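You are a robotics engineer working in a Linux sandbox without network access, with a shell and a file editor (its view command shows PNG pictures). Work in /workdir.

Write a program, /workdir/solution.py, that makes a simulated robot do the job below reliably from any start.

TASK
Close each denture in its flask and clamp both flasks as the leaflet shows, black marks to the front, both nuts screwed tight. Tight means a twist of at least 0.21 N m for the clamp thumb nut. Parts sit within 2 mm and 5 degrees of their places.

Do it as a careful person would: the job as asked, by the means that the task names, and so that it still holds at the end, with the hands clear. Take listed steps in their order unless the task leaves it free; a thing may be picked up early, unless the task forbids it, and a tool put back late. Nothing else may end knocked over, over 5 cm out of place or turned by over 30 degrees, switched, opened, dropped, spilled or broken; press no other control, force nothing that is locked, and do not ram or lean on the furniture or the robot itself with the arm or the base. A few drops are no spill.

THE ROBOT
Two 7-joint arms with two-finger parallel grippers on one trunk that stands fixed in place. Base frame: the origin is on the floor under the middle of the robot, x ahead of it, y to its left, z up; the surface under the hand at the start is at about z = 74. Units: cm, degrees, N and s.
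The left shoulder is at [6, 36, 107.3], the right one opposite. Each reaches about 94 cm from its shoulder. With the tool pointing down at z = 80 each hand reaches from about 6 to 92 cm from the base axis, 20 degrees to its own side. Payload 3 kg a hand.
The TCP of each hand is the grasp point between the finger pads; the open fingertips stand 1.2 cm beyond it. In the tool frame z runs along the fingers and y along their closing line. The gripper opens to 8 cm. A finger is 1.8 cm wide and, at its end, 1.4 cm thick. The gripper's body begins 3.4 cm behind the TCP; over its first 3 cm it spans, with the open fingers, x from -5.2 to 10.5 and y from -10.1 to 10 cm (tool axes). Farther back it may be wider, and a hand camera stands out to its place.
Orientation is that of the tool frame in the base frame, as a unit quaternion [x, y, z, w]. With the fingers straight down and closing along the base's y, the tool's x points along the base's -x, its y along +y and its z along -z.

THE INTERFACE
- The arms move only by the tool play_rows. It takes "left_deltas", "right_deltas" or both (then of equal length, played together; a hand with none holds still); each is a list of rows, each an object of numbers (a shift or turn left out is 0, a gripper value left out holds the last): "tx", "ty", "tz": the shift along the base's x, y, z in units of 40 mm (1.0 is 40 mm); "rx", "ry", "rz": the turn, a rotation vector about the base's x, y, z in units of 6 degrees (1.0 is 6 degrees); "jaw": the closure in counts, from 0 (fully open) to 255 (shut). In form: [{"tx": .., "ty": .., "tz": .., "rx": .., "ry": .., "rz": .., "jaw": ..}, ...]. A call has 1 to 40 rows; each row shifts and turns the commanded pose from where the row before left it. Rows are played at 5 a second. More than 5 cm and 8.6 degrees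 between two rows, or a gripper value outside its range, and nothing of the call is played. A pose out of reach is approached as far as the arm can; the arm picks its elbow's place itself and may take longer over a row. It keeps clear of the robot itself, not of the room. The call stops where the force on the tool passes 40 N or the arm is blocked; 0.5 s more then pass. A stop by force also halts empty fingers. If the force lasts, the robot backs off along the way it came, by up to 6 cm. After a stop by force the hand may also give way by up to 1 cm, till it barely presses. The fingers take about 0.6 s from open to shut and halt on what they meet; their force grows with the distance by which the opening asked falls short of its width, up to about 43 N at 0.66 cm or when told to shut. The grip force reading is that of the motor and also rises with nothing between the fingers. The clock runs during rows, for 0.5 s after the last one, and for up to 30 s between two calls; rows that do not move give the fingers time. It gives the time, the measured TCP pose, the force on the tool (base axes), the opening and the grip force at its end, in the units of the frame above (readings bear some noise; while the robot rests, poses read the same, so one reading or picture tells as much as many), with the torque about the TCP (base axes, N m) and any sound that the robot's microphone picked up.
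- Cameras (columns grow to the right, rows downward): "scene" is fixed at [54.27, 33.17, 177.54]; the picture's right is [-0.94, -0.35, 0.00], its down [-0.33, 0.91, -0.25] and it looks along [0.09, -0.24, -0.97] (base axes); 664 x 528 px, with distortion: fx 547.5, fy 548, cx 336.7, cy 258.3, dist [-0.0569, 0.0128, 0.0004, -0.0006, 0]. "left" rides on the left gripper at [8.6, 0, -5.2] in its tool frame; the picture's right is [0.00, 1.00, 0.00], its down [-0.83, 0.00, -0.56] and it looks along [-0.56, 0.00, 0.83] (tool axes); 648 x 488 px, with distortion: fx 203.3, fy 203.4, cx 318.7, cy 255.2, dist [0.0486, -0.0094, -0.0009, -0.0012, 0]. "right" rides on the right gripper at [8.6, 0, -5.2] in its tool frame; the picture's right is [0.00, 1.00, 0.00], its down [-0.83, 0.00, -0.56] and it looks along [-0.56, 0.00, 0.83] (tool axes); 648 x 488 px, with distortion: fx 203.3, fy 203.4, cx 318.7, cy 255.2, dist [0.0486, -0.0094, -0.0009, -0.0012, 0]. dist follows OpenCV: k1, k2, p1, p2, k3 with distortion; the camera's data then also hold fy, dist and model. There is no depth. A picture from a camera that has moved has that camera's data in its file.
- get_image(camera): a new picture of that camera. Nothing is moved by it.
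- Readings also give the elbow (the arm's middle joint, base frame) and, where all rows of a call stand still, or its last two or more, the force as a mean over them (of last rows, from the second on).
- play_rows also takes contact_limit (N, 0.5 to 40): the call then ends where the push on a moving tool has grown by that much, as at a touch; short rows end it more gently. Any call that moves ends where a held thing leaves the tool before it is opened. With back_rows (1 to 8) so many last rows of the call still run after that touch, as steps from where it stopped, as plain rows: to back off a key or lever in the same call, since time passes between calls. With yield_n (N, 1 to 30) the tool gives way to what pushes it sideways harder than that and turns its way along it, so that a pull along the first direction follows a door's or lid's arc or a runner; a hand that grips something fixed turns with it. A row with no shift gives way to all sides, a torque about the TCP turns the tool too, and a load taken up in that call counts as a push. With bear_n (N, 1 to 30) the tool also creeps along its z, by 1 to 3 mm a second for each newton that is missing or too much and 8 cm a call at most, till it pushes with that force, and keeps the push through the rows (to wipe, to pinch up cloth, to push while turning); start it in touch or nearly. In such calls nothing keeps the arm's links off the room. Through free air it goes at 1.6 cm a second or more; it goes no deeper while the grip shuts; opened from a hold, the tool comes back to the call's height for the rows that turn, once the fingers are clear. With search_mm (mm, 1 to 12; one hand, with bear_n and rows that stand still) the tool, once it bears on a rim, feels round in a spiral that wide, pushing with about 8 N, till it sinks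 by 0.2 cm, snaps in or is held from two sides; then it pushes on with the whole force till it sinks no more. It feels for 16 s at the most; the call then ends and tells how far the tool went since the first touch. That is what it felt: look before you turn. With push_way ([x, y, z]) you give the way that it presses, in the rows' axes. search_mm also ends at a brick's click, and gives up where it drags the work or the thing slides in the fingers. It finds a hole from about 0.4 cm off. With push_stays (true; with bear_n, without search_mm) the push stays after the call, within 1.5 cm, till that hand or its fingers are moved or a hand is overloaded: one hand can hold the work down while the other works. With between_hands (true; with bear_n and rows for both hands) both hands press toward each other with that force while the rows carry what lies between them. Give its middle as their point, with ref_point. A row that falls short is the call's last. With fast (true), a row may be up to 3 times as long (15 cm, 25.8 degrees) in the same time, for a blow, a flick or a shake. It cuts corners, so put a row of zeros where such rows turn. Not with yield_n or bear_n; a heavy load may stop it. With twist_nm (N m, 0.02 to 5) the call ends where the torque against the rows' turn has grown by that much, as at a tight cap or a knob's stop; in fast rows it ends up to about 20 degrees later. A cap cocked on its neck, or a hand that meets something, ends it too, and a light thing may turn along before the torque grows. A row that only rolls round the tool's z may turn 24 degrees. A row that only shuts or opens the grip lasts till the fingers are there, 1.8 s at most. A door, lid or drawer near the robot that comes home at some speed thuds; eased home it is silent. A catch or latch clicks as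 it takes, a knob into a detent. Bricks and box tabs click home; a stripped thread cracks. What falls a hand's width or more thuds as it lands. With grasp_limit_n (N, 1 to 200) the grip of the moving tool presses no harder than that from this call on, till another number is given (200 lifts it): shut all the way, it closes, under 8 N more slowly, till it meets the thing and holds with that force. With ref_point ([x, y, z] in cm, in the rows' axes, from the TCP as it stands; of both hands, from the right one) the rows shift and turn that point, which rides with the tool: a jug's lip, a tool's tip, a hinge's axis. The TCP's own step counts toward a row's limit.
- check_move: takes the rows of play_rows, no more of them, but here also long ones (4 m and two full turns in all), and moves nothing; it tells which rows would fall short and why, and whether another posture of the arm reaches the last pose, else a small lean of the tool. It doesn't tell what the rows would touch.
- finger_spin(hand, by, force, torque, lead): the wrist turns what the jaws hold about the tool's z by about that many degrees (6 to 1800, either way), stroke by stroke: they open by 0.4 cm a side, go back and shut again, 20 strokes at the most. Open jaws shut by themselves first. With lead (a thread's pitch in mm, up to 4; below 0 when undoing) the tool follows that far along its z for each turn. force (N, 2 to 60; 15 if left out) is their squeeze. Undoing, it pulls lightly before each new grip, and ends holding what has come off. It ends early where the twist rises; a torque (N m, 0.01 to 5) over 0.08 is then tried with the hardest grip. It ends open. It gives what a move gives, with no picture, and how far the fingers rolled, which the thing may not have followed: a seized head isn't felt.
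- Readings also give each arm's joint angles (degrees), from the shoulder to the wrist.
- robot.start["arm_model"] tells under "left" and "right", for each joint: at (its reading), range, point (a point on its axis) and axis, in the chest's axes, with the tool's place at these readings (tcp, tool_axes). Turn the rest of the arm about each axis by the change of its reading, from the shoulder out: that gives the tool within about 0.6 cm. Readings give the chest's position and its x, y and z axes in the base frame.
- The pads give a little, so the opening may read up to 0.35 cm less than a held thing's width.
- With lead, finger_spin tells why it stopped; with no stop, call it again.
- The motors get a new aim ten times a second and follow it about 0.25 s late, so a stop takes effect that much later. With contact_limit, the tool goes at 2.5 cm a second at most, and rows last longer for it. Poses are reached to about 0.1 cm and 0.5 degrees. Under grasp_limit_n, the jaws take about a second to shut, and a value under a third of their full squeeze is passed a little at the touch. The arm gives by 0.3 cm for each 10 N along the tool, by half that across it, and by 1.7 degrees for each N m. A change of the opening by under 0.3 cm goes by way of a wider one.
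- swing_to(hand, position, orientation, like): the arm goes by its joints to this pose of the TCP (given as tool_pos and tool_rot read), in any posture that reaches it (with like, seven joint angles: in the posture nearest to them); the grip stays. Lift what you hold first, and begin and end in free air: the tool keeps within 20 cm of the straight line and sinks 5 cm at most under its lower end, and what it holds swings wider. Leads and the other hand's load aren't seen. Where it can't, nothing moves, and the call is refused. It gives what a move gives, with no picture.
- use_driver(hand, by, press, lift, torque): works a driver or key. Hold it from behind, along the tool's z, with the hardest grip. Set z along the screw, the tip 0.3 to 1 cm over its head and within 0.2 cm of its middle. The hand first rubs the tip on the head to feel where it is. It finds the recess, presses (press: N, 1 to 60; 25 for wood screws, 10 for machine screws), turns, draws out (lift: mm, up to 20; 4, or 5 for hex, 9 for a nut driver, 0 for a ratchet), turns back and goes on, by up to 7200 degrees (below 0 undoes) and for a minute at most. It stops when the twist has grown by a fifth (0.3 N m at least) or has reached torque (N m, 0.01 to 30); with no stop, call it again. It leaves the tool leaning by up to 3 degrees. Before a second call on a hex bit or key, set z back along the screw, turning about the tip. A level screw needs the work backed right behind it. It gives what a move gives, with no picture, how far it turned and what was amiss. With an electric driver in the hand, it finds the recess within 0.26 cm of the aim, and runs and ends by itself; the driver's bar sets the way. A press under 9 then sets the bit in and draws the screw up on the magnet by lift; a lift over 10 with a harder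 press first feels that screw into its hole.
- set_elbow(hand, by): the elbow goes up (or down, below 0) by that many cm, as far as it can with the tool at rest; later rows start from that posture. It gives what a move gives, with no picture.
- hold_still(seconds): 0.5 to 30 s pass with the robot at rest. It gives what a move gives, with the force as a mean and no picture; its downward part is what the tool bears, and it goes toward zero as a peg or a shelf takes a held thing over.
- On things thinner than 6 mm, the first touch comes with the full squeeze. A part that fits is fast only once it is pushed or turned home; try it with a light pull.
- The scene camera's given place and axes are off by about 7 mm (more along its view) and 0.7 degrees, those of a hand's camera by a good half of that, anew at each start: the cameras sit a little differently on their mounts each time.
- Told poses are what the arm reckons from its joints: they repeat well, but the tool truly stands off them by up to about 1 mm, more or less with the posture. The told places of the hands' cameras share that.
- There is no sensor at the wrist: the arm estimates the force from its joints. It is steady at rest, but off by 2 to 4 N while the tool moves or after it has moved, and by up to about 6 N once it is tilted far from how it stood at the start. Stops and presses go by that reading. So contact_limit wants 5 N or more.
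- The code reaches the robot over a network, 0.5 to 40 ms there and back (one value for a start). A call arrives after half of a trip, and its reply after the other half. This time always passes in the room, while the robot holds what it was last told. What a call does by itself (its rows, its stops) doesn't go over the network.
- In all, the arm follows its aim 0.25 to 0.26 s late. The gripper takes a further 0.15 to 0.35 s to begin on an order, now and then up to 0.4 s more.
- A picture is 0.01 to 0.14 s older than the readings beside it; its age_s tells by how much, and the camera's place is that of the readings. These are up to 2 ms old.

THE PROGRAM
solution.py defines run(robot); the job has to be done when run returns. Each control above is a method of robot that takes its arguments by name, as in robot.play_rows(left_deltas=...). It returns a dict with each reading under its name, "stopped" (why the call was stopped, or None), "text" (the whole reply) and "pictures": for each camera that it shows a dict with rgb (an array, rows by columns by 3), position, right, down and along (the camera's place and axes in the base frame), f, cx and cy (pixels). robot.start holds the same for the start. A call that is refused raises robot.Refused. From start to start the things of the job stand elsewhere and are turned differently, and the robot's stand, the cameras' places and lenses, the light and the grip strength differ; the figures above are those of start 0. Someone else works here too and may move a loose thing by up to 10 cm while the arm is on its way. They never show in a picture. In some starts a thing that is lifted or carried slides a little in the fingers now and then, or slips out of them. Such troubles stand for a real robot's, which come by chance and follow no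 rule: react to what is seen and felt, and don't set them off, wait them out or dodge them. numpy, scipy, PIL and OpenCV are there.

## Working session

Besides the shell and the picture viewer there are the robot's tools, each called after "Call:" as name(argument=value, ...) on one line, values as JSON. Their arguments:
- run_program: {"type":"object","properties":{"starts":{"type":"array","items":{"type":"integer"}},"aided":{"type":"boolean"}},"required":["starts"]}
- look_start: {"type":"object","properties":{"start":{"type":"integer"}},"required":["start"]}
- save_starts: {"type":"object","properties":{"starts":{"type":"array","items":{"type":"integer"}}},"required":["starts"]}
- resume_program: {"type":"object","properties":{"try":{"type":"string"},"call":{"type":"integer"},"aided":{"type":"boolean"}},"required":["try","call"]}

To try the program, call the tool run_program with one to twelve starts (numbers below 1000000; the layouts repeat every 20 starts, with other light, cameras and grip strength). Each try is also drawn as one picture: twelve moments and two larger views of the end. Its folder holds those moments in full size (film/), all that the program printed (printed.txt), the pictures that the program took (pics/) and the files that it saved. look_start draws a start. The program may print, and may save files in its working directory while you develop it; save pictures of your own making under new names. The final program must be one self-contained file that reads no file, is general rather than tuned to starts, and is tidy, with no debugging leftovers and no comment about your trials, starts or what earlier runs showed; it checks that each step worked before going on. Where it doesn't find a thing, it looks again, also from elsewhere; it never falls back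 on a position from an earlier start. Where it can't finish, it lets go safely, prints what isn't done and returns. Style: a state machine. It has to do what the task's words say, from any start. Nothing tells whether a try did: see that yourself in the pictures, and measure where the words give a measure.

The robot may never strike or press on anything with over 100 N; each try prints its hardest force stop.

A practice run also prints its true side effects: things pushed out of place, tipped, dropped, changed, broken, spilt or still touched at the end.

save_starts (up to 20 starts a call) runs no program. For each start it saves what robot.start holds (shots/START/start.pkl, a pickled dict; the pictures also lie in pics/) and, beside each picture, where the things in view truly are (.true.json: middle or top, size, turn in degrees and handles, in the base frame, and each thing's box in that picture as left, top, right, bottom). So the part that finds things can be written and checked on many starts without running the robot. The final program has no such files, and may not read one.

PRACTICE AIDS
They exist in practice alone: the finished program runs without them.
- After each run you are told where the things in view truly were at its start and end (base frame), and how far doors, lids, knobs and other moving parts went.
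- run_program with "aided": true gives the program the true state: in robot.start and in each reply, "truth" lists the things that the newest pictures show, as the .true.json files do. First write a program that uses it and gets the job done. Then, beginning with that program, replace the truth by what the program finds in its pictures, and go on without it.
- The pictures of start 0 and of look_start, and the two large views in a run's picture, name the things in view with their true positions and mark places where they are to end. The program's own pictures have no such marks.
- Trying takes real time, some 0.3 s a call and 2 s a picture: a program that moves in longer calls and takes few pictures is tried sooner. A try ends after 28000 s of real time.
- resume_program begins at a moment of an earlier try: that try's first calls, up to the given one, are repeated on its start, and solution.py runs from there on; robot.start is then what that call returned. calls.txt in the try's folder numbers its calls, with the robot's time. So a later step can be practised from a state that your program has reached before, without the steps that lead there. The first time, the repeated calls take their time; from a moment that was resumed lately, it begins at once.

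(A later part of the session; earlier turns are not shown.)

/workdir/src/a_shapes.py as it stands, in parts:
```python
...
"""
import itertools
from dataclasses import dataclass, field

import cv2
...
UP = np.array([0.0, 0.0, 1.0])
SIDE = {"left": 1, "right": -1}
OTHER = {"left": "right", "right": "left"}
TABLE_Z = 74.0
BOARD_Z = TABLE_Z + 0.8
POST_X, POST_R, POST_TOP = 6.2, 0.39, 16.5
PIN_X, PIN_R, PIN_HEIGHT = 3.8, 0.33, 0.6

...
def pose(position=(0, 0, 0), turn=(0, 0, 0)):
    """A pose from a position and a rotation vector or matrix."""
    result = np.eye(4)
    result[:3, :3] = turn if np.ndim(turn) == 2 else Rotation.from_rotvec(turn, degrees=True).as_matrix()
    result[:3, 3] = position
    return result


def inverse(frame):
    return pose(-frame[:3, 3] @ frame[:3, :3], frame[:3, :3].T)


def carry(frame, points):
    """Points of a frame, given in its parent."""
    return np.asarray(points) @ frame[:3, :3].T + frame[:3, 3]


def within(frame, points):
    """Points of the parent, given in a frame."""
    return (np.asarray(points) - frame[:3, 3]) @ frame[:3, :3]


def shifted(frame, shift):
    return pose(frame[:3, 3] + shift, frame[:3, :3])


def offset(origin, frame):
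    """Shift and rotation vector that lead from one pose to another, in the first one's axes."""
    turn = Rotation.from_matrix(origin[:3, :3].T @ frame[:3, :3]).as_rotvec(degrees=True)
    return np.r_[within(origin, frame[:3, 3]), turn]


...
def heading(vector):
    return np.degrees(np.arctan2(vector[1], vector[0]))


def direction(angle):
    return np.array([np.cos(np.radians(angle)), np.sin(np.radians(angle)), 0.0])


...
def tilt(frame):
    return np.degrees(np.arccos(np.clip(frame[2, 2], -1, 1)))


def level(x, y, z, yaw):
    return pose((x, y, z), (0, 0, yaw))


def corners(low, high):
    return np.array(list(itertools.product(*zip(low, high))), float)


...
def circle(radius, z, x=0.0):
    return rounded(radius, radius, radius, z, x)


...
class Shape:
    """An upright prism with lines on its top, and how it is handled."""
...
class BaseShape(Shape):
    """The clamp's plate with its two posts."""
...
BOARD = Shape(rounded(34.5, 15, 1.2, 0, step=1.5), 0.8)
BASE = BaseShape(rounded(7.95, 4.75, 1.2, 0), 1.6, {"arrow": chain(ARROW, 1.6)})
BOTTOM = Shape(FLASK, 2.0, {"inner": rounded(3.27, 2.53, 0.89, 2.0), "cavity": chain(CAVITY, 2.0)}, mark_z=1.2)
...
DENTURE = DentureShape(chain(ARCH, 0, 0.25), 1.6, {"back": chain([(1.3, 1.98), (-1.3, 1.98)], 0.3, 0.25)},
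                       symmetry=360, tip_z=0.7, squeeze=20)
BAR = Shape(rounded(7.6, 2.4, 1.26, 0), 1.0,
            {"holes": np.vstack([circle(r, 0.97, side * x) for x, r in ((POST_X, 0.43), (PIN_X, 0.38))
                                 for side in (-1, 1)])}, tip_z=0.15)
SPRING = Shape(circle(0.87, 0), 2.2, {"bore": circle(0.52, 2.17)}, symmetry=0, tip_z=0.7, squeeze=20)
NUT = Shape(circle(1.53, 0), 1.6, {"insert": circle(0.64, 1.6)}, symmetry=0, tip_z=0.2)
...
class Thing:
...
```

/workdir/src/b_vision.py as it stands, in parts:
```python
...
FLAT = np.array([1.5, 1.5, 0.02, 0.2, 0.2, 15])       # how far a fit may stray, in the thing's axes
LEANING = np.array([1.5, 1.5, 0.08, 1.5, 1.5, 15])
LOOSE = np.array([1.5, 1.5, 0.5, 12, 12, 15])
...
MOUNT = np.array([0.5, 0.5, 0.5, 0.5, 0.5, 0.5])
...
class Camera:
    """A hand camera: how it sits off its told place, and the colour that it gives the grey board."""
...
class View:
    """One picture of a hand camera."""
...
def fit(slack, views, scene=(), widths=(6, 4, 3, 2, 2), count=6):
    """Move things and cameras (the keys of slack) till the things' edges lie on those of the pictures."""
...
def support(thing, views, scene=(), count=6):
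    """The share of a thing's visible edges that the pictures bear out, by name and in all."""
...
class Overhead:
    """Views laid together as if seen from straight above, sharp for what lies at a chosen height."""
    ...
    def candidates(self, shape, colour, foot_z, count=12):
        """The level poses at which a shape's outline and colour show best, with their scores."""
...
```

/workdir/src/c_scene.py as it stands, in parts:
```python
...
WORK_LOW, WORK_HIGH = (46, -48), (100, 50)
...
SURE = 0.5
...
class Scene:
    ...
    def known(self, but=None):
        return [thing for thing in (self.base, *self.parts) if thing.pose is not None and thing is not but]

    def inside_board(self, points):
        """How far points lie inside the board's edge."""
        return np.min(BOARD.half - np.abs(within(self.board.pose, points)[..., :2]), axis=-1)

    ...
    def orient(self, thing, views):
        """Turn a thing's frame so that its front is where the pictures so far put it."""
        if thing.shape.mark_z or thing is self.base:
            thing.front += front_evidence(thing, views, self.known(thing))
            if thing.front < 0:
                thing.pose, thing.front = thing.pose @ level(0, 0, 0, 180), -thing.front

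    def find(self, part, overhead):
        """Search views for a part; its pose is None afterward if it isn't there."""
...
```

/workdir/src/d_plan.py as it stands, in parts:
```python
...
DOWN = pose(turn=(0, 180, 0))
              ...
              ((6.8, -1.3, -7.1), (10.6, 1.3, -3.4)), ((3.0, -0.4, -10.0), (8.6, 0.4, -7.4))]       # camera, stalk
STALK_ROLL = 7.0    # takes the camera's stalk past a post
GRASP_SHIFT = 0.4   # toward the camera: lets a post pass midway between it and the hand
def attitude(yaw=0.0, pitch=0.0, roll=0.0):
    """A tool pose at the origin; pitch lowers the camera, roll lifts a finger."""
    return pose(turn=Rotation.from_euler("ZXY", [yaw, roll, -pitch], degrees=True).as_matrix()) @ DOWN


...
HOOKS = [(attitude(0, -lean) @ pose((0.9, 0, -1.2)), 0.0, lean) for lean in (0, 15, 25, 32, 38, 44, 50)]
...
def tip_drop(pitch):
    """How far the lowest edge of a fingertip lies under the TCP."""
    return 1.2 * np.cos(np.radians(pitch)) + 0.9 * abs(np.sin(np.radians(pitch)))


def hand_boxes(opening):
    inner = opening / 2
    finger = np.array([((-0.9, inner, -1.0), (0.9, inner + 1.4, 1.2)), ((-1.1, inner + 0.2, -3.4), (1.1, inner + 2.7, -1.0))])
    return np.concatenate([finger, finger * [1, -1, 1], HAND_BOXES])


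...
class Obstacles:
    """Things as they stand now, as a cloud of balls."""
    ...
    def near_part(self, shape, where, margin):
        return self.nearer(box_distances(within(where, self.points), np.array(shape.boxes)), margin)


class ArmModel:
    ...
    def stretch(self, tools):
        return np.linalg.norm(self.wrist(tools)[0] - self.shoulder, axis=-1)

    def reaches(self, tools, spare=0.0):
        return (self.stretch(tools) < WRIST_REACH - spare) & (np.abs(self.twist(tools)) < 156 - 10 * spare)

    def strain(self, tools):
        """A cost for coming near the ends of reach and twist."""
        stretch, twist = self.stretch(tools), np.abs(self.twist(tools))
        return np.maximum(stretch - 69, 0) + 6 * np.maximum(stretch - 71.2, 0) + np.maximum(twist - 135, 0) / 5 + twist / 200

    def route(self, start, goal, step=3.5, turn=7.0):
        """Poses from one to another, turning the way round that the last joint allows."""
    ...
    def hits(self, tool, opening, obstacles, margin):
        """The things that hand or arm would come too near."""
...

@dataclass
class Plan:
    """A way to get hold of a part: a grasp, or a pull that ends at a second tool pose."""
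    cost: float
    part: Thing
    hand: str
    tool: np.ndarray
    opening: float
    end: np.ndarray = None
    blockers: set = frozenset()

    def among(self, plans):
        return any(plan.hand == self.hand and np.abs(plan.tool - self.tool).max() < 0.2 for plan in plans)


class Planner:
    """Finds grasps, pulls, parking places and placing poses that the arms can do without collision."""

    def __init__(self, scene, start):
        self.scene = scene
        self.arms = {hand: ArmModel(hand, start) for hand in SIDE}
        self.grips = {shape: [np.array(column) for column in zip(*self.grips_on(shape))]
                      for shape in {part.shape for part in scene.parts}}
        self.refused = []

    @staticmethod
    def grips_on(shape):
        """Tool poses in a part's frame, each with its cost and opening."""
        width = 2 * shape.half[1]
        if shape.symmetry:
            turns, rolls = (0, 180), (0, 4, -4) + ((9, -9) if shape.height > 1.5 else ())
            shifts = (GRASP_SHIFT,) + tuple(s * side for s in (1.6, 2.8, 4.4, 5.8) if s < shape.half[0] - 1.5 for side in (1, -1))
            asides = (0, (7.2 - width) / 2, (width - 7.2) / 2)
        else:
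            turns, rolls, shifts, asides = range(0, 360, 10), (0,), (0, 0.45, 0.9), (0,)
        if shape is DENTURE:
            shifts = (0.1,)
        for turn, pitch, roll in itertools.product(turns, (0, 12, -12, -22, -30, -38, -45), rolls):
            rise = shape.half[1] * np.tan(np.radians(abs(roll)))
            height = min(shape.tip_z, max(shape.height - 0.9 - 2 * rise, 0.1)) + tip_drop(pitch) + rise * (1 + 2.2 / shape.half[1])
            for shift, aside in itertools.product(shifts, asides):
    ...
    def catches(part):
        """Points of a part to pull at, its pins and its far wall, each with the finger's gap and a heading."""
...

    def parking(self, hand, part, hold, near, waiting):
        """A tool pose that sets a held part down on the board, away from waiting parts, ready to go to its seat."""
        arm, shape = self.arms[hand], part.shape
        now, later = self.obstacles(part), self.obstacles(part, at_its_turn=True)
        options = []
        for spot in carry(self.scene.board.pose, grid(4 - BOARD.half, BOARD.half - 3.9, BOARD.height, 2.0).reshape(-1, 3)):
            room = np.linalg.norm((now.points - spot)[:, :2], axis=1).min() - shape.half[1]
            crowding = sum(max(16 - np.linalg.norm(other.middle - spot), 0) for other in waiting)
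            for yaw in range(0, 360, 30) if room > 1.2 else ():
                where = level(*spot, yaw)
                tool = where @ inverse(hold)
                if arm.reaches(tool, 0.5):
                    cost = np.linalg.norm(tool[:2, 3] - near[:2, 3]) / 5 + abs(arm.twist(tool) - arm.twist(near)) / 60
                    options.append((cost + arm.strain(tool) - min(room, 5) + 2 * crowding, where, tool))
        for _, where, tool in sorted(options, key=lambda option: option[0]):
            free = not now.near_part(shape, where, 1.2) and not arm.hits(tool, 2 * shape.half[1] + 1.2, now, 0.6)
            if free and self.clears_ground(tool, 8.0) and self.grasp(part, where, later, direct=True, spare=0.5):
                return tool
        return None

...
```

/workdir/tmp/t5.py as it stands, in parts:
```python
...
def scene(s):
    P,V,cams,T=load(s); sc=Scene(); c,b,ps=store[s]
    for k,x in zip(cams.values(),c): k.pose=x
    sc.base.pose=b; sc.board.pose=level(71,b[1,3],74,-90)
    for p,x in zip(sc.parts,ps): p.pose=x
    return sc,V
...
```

View /workdir/tmp/a.png

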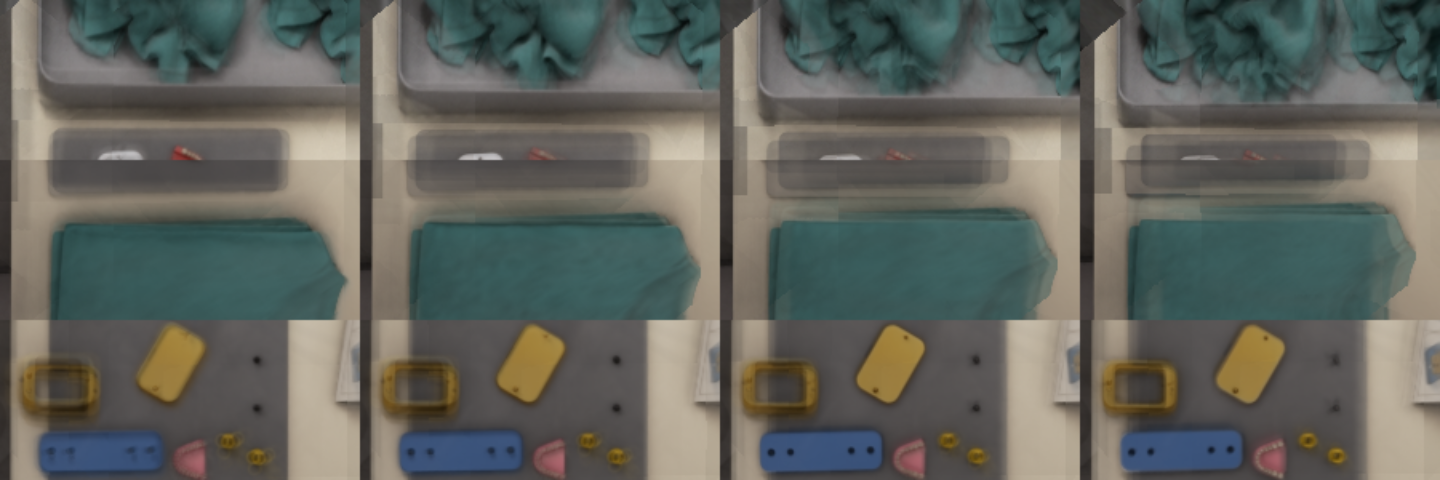

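```bash
cd /workdir && df -h . | tail -1 && du -sh runs && ls runs/019_start30 runs/019_start30/pics | head -20 && python3 - <<'E'
import re
s=open('src/a_shapes.py').read()
s=s.replace('''SIDE = {"left": 1, "right": -1}
OTHER = {"left": "right", "right": "left"}
''','''SIDE = {"left": 1, "right": -1}
''')
s=s.replace('''BASE = BaseShape(''','''PEG = Shape(circle(0.4, 0), 1.2, symmetry=0)
PEG_PLACES = ((-15, 11, BOARD.height), (-21, 11, BOARD.height))
BASE = BaseShape(''')
open('src/a_shapes.py','w').write(s)

s=open('src/d_plan.py').read()
i=s.index("@dataclass\nclass Plan")
s=s[:i]+'''@dataclass
class Plan:
    """A way to get hold of a part: a grasp, or a pull that ends at a second tool pose."""
    cost: float
    part: Thing
    arm: ArmModel
    tool: np.ndarray
    opening: float
    end: np.ndarray = None
    blockers: set = frozenset()
    direct: bool = False      # the same grasp can take the part to its seat

    def among(self, plans):
        return any(plan.arm is self.arm and np.abs(plan.tool - self.tool).max() < 0.12 for plan in plans)


def grips_on(shape):
    """Tool poses in a part's frame, each with its cost and opening."""
    width = 2 * shape.half[1]
    if shape.symmetry:
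        turns, rolls = (0, 180), (0, 4, -4) + ((9, -9) if shape.height > 1.5 else ())
        shifts = (GRASP_SHIFT,) + tuple(s * side for s in (1.6, 2.8, 4.4, 5.8) if s < shape.half[0] - 1.5 for side in (1, -1))
        asides = (0, (7.2 - width) / 2, (width - 7.2) / 2)
    else:
        turns, rolls, shifts, asides = range(0, 360, 10), (0,), (0, 0.45, 0.9), (0,)
    if shape is DENTURE:
        shifts = (0.1,)
    for turn, pitch, roll in itertools.product(turns, (0, 12, -12, -22, -30, -38, -45), rolls):
        rise = shape.half[1] * np.tan(np.radians(abs(roll)))
        height = min(shape.tip_z, max(shape.height - 0.9 - 2 * rise, 0.1)) + tip_drop(pitch) + rise * (1 + 2.2 / shape.half[1])
        for shift, aside in itertools.product(shifts, asides):
            if not shape.symmetry and shift > 0.5 and pitch > -35:
                continue
            sunk = 0 if shape.symmetry else min(shift / 2, shape.tip_z - 0.15)
            grip = level(0, 0, height - sunk, turn) @ pose((-shift, aside, 0)) @ attitude(0, pitch, roll)
            cost = abs(pitch) / 5 + 2 * abs(roll) / shape.height + 6 * abs(shift - shifts[0]) / shape.half[0] + 6 * bool(aside)
            yield cost, grip, 8.0 if aside else min(width + 1.6, 8.0)
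            if not aside:
                yield cost + 2, grip, width + 0.7
            if not aside and not roll and not pitch:
                for bite in (0.55, 0.12):
                    yield cost + 6 / bite, shifted(grip, (shape.height - bite + 1.2 - height) * UP), width + 1.2


class Planner:
    """Finds grasps, pulls, parking places, placing poses and ways that the arms can take without collision."""

    def __init__(self, scene, arms):
        self.scene, self.arms = scene, arms
        self.grips = {shape: [np.array(column) for column in zip(*grips_on(shape))]
                      for shape in {part.shape for part in scene.parts}}
        self.refused = []

    def obstacles(self, part, at_its_turn=False):
        """All things but a part, now or once the parts before it are in the clamp."""
        earlier = self.scene.parts[:self.scene.parts.index(part)] if at_its_turn else []
        coming = [thing for thing in earlier if not thing.placed]
        seated = [Thing(thing.name, thing.shape, pose=self.scene.seats(thing)[0]) for thing in coming if thing.shape.symmetry]
        return Obstacles([thing for thing in self.scene.known(part) if thing not in coming] + seated + self.scene.pegs())

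    def clears_ground(self, tool, opening):
        boxes = hand_boxes(opening)
        own = (boxes[:, :1] + corners((0, 0, 0), (1, 1, 1)) * np.diff(boxes, axis=1)).reshape(-1, 3)
        points = carry(tool, own)
        beyond = np.abs(within(self.scene.board.pose, points)[:, 0]) > BOARD.half[0] + 2.5
        ground = np.where(beyond, CLUTTER_Z, self.scene.ground(points, 0.3))
        return np.all(points[:, 2] > ground + np.where(own[:, 2] > -2, 0.03, 0.4))

    def way(self, arm, goal):
        """Poses over the hand and over a goal, at the lowest level at which hand and load can cross."""
        loads = [Thing(other.held.name, other.held.shape, pose=other.tool @ other.hold)
                 for other in self.arms if other.held and other is not arm]
        standing = [thing for thing in self.scene.known() if all(thing is not other.held for other in self.arms)]
        obstacles = Obstacles(standing + loads + self.scene.pegs())
        lowest = max(arm.tool[2, 3], goal[2, 3])
        for z in np.arange(lowest, max(lowest, CLEAR_Z) + 5, 2):
            ends = [raised(tool, z) for tool in (arm.tool, goal)]
            if not any(arm.hits(tool, 8.0, obstacles, 1.0)
                       or arm.held and obstacles.near_part(arm.held.shape, tool @ arm.hold, 1.0)
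                       for tool in arm.route(*ends, step=1.5, turn=5)):
                break
        return ends

    def entry(self, part, seat, tool):
        """For a tool pose at a seat, the poses on the way in: in front of the clamp, then over the seat."""
        height = within(self.scene.base.pose, seat[:3, 3])[2]
        over = shifted(tool, UP * (POST_TOP + 0.7 - height if part.shape in (BAR, SPRING, NUT) else 1.9))
        return shifted(over, -(2 * part.shape.half[1] + 1.5) * self.scene.base.pose[:3, 1]), over

    def placing(self, arm, part, hold, obstacles, spare=0.0):
        """The best way to bring a part, held in some way, to a seat: (cost, seat, pose at which it is let go)."""
        shape = part.shape
        if shape is NUT and tilt(DOWN @ hold) > 5:
            return None
        rolls = (0, 4, STALK_ROLL) if shape.mark_z or shape is DENTURE else (0,)
        turns = (0,) if shape.symmetry else range(0, 360, 30)
        leans = [pose((0, 0, shape.half[1] * np.sin(np.radians(roll))), (roll, 0, turn)) for roll in rolls for turn in turns]
        seats, goals = map(np.array, zip(*[(seat, seat @ lean) for seat in self.scene.seats(part) for lean in leans]))
        tools = goals @ inverse(hold)
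        costs = np.resize(rolls, len(tools)) + arm.strain(tools) + arm.stretch(tools) / 20
        for i in sorted(np.flatnonzero(arm.reaches(tools, spare)), key=costs.__getitem__):
            front, over = self.entry(part, seats[i], tools[i])
            if not any(arm.hits(tool, 2 * shape.half[1] + 1.2, obstacles, 0.12)
                       for tool in (tools[i], *np.linspace(over, front, 6))):
                return costs[i], seats[i], goals[i]
        return None

    def grasp(self, part, where, obstacles, movable=(), direct=None, spare=0.0):
        """The best grasp on a part at a pose; direct asks for (True) or prefers (False) one that can also place it."""
        oddities, grips, openings = self.grips[part.shape]
        tools, options = where @ grips, []
        for arm in self.arms:
            costs = oddities + arm.strain(tools) + 20 * (direct is False) * (oddities > 2)
            usable = arm.reaches(tools, spare) & ((oddities <= 2) | (not direct))
            options += [(Plan(costs[i], part, arm, tools[i], openings[i]), oddities[i]) for i in np.flatnonzero(usable)]
        best, later = None, None if direct is None else self.obstacles(part, at_its_turn=True)
        for plan, oddity in sorted(options, key=lambda option: option[0].cost):
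            if best and plan.cost >= best.cost:
                break
            if plan.among(self.refused) or not self.clears_ground(plan.tool, plan.opening):
                continue
            plan.blockers = plan.arm.hits(plan.tool, plan.opening, obstacles, 0.3 + spare)
            if not plan.blockers <= set(movable):
                continue
            plan.cost += 100 * len(plan.blockers)
            if direct is not None and oddity <= 2:
                placing = self.placing(plan.arm, part, inverse(plan.tool) @ where, later, 0.2)
                plan.cost += placing[0] if placing else 20
                plan.direct = bool(placing)
            if (plan.direct or not direct) and (best is None or plan.cost < best.cost):
                best = plan
        return best

    def pull(self, part, obstacles, movable):
        """The best way to hook a fingertip behind a part and draw it to where it can be grasped."""
        options = []
        for (catch, gap, way), length in itertools.product(self.catches(part), (3, 5, 8)):
            trail = self.trail(part, catch, direction(way), length)
            swept = set().union(*(obstacles.near_part(part.shape, where, 0.1) for where in trail[::-2]))
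            if not swept <= set(movable):
                continue
            hook = part.pose @ level(*catch, way - heading(part.pose[:3, 0]))
            draw = (length + 0.3) * direction(way) + (carry(trail[-1], catch)[2] - hook[2, 3]) * UP
            for arm, (turned, opening, lean) in itertools.product(self.arms, HOOKS):
                tool = hook @ pose((-gap - 0.5 * np.tan(np.radians(lean)), 0, 0)) @ turned
                if arm.reaches(tool) and arm.reaches(shifted(tool, draw)):
                    cost = 40 + length + lean / 5 + arm.strain(tool)
                    options.append((Plan(cost, part, arm, tool, opening, shifted(tool, draw), swept), trail[-1]))
        best, outcomes = None, {}
        for plan, where in sorted(options, key=lambda option: option[0].cost + 100 * len(option[0].blockers)):
            if best and plan.cost + 100 * len(plan.blockers) >= best.cost:
                break
            tools = (plan.tool, plan.end, (plan.tool + plan.end) / 2)
            if plan.among(self.refused) or not all(self.clears_ground(tool, plan.opening) for tool in tools):
                continue
            plan.blockers = plan.blockers.union(*(plan.arm.hits(tool, plan.opening, obstacles, 0.3) for tool in tools))
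            if not plan.blockers <= set(movable):
                continue
            if id(where) not in outcomes:
                outcomes[id(where)] = self.grasp(part, where, obstacles, movable, spare=0.5)
            outcome = outcomes[id(where)]
            if outcome:
                plan.cost += outcome.cost + 100 * len(plan.blockers - outcome.blockers)
                if best is None or plan.cost < best.cost:
                    best = plan
        return best

'''+s[s.index("    @staticmethod\n    def catches"):]
s=s.replace('''    def parking(self, hand, part, hold, near, waiting):''','''    def parking(self, arm, waiting):''').replace("arm, shape = self.arms[hand], part.shape\n        now","part, shape, hold, near = arm.held, arm.held.shape, arm.hold, arm.tool\n        now")
s=s.replace("STALK_ROLL = 7.0 ","CLUTTER_Z = 78.3    # the tray and the shirts beyond the board's ends\nCLEAR_Z = 96.0      # the fingertips pass over the posts\nSTALK_ROLL = 7.0 ")
open('src/d_plan.py','w').write(s)

s=open('src/a_shapes.py').read()
s=s.replace('''def offset(origin''','''def raised(frame, z):
    return shifted(frame, (z - frame[2, 3]) * UP)


def offset(origin''')
s=s.replace("import itertools\n","import itertools\nfrom collections import Counter\n")
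open('src/a_shapes.py','w').write(s)

s=open('src/c_scene.py').read()
s=s.replace('''    def inside_board(self''','''    def loose(self):
        return [part for part in self.parts if not part.placed]

    def pegs(self):
        return [Thing("peg", PEG, pose=self.board.pose @ pose(place)) for place in PEG_PLACES]

    def seat_height(self, part):
        """The height of a part's foot over the base's when all is clamped."""
        stack = [other.shape for other in self.parts[:self.parts.index(part)] if other.shape.mark_z or other.shape is BAR]
        return BASE.height + sum(shape.height for shape in stack) + {DENTURE: -0.4, NUT: SPRING.height}.get(part.shape, 0)

    def seats(self, part):
        """The poses at which a part may be put into the clamp."""
        base, z = self.base.pose, POST_TOP if part.shape is NUT else self.seat_height(part)
        if part.shape.symmetry:
            return [base @ level(0, 0, z, yaw) for yaw in ((0, 180) if part.shape is BAR else (0,))]
        used = [within(base, other.middle)[0] for other in self.known(part) if other.placed and other.shape is part.shape]
        return [base @ pose((x, 0, z)) for x in (-POST_X, POST_X) if all(abs(x - other) > 2 for other in used)]

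    def move_base(self, where):
        """Give the base a new pose, and take along what is on it."""
        for part in self.parts:
            if part.placed:
                part.pose = where @ inverse(self.base.pose) @ part.pose
        self.base.pose = where

    def inside_board(self''')
s+='''
    def find_clamp(self, views):
        """Find base and board, and with the base how the cameras sit on their mounts."""
        cameras = {view.camera: MOUNT for view in views}
        fit({self.base: FLAT, **cameras}, views, widths=(12, 10, 8, 6, 4, 3, 2, 2), count=20)
        if support(self.base, views)["all"] < SURE:
            return False
        self.orient(self.base, views)
        outlines = Overhead(views, WORK_LOW, WORK_HIGH).candidates(BOARD, "", TABLE_Z)
        for _, guess in outlines[:1]:
            self.board.pose = guess @ level(0, 0, 0, 0 if guess[:3, 0] @ self.base.pose[:3, 0] > 0 else 180)
            fit({self.board: FLAT}, views, [self.base], count=20)
        return bool(outlines)

    def find_parts(self, views):
        """Search for all loose parts anew; gives those that weren't found."""
        overhead = Overhead(views, WORK_LOW, WORK_HIGH)
        for part in self.loose():
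            part.pose = None
        return [part for part in sorted(self.loose(), key=lambda part: -part.shape.half[0]) if not self.find(part, overhead)]

    def measure_base(self, views, height):
        """Fit the base anew, true to the pictures at some height over its foot; gives how sure that is."""
        probe, others = Thing("", BASE, pose=self.base.pose), self.known(self.base)
        fit({probe: STANDING}, views, others, (10, 6, 4, 3, 2, 2))
        score = support(probe, views, others)["all"]
        if score > SURE:
            self.move_base(level(*carry(probe.pose, height * UP)[:2], BOARD_Z, heading(probe.pose[:3, 0])))
        return score
'''
open('src/c_scene.py','w').write(s)
s=open('src/b_vision.py').read()
s=s.replace("LEANING = ","STANDING = np.array([1.5, 1.5, 0.15, 0.3, 0.3, 15])\nLEANING = ")
open('src/b_vision.py','w').write(s)
E
cat > src/e_arm.py <<'E'


# -------------------------------------------------------------------------------------------- arms

TOUCH_N = 6


class Setback(Exception):
    """A step didn't turn out as planned."""


def row(shift=(0, 0, 0), turn=(0, 0, 0)):
    return dict(zip(("tx", "ty", "tz", "rx", "ry", "rz"), [*np.divide(shift, 4).tolist(), *np.divide(turn, 6).tolist()]))


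def step_between(start, goal):
    """Shift and rotation vector from one pose to another, in the base's axes."""
    return offset(start, goal).reshape(2, 3) @ start[:3, :3].T


def close_to(one, other, distance, angle):
    return np.all(np.linalg.norm(step_between(one, other), axis=1) < (distance, angle))


class Arm(ArmModel):
    """One arm with its gripper and camera, driven in terms of tool poses."""

    def __init__(self, robot, hand):
        super().__init__(hand, robot.start)
        self.robot, self.hand, self.reading = robot, hand, robot.start
        self.camera = Camera()
        self.rest = pose((48, 40 * self.side, 104)) @ DOWN
        self.held = None    # the thing in the fingers
        self.hold = None    # its pose in the tool frame

    @property
    def tool(self):
        turn = Rotation.from_quat(self.reading[f"{self.hand}_tool_rot"])
        return pose(self.reading[f"{self.hand}_tool_pos"], turn.as_matrix())

    @property
    def opening(self):
        return self.reading[f"{self.hand}_width"]

    def rows(self, goals):
        return [row(*step_between(a, b)) for leg in itertools.pairwise([self.tool, *goals])
                for a, b in itertools.pairwise(self.route(*leg))]

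    def play(self, rows, **options):
        """Play rows; gives whether they ended at a touch."""
        for first in range(0, len(rows), 40):
            self.reading = self.robot.play_rows(**{f"{self.hand}_deltas": rows[first:first + 40]}, **options)
            stopped = self.reading["stopped"]
            if stopped and "as was asked" not in stopped:
                raise Setback(f"the {self.hand} arm stopped: {stopped}")
            if stopped:
                return True
        return False

    def can_move(self, *goals):
        """Whether the robot itself reckons that it gets to the last of some poses by way of the others."""
        rows = [row(*step_between(a, b)) for leg in itertools.pairwise([self.tool, *goals])
                for a, b in itertools.pairwise(self.route(*leg, step=20, turn=30))]
        text = self.robot.check_move(**{f"{self.hand}_deltas": rows})["text"]
        return "fall short" not in text or f"row {len(rows)}" not in text

    def move(self, *goals):
        self.play(self.rows(goals))

    def trim(self, goal):
        """Go to a pose and steer out what is left of the error."""
        self.move(goal)
        for _ in range(6):
            error = step_between(self.tool, goal)
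            wide = np.abs(error) > [(0.04, 0.04, 0.2), (0.4, 0.4, 0.25)]
            if not wide.any():
                break
            self.play([row(*(0.6 * error * wide))])
        if not close_to(self.tool, goal, 0.3, 2):
            raise Setback(f"the {self.hand} arm doesn't reach")

    def feel(self, shift, step=0.15):
        """Shift the tool gently; gives whether it touched something on the way."""
        count = int(np.linalg.norm(shift) / step) + 1
        return self.play([row(shift / count)] * count, contact_limit=TOUCH_N)

    def lower(self, z, step=0.15):
        return self.feel((z - self.tool[2, 3]) * UP, step)

    def rise(self, height):
        count = int(height / 1.5) + 1
        self.play([row(UP * height / count)] * count)

    def open(self, opening):
        self.held = None
        if abs(opening - self.opening) > 0.3:
            self.play([{"jaw": float(255 * (1 - min(opening, 8) / 8))}])

    def grip(self, thing):
        """Shut the fingers on a thing at its known pose, which they centre and square."""
        self.play([{"jaw": 255}], grasp_limit_n=thing.shape.squeeze)
        self.held, self.hold = thing, inverse(self.tool) @ thing.pose

    def holds(self):
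        """Whether the fingers' opening fits the thing that should be in them."""
        if not self.held:
            return False
        return -0.5 < self.opening - 2 * (POST_R if self.held.shape is BASE else self.held.shape.half[1]) < 0.35

    def look(self):
        self.play([row()] * 3)
        picture = self.robot.get_image(camera=self.hand)["pictures"][self.hand]
        return View(picture, self.camera, self.tool, self.opening)

    def spin(self, angle):
        """Screw on the nut between the fingers; gives whether it got tight."""
        self.held = None
        self.reading = self.robot.finger_spin(hand=self.hand, by=angle, force=15, torque=NUT_TORQUE, lead=10 * THREAD_PITCH)
        return "rose to the torque" in self.reading["text"]
E
sed -i 's/^PIN_X, PIN_R, PIN_HEIGHT = 3.8, 0.33, 0.6/&\nTHREAD_PITCH = 0.125\nNUT_TORQUE = 0.3    # N m, safely over the 0.21 that counts as tight/' src/a_shapes.py
grep -rh "fall short" runs/*/printed.txt | head -5 | cut -c1-700
```

```text
/dev/vda        252G  2.5G   79G   4% /
1.1G	runs
runs/019_start30:
calls.txt
film
film.png
pics
printed.txt
solution.py
survey.pkl

runs/019_start30/pics:
000_left.json
000_left.png
000_right.json
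000_right.png
000_scene.json
000_scene.png
004_left.json
004_left.png
008_left.json
008_left.png
{'stopped': None, 'text': 'right hand would fall short: row 1, 2 (row 1: the arm is stretched; short by 34.7 cm and 0.0 degrees; no clear posture reaches the last pose from here)', 'right hand would fall short': 'row 1, 2 (row 1: the arm is stretched; short by 34.7 cm and 0.0 degrees; no clear posture reaches the last pose from here)', 'pictures': {}}
```

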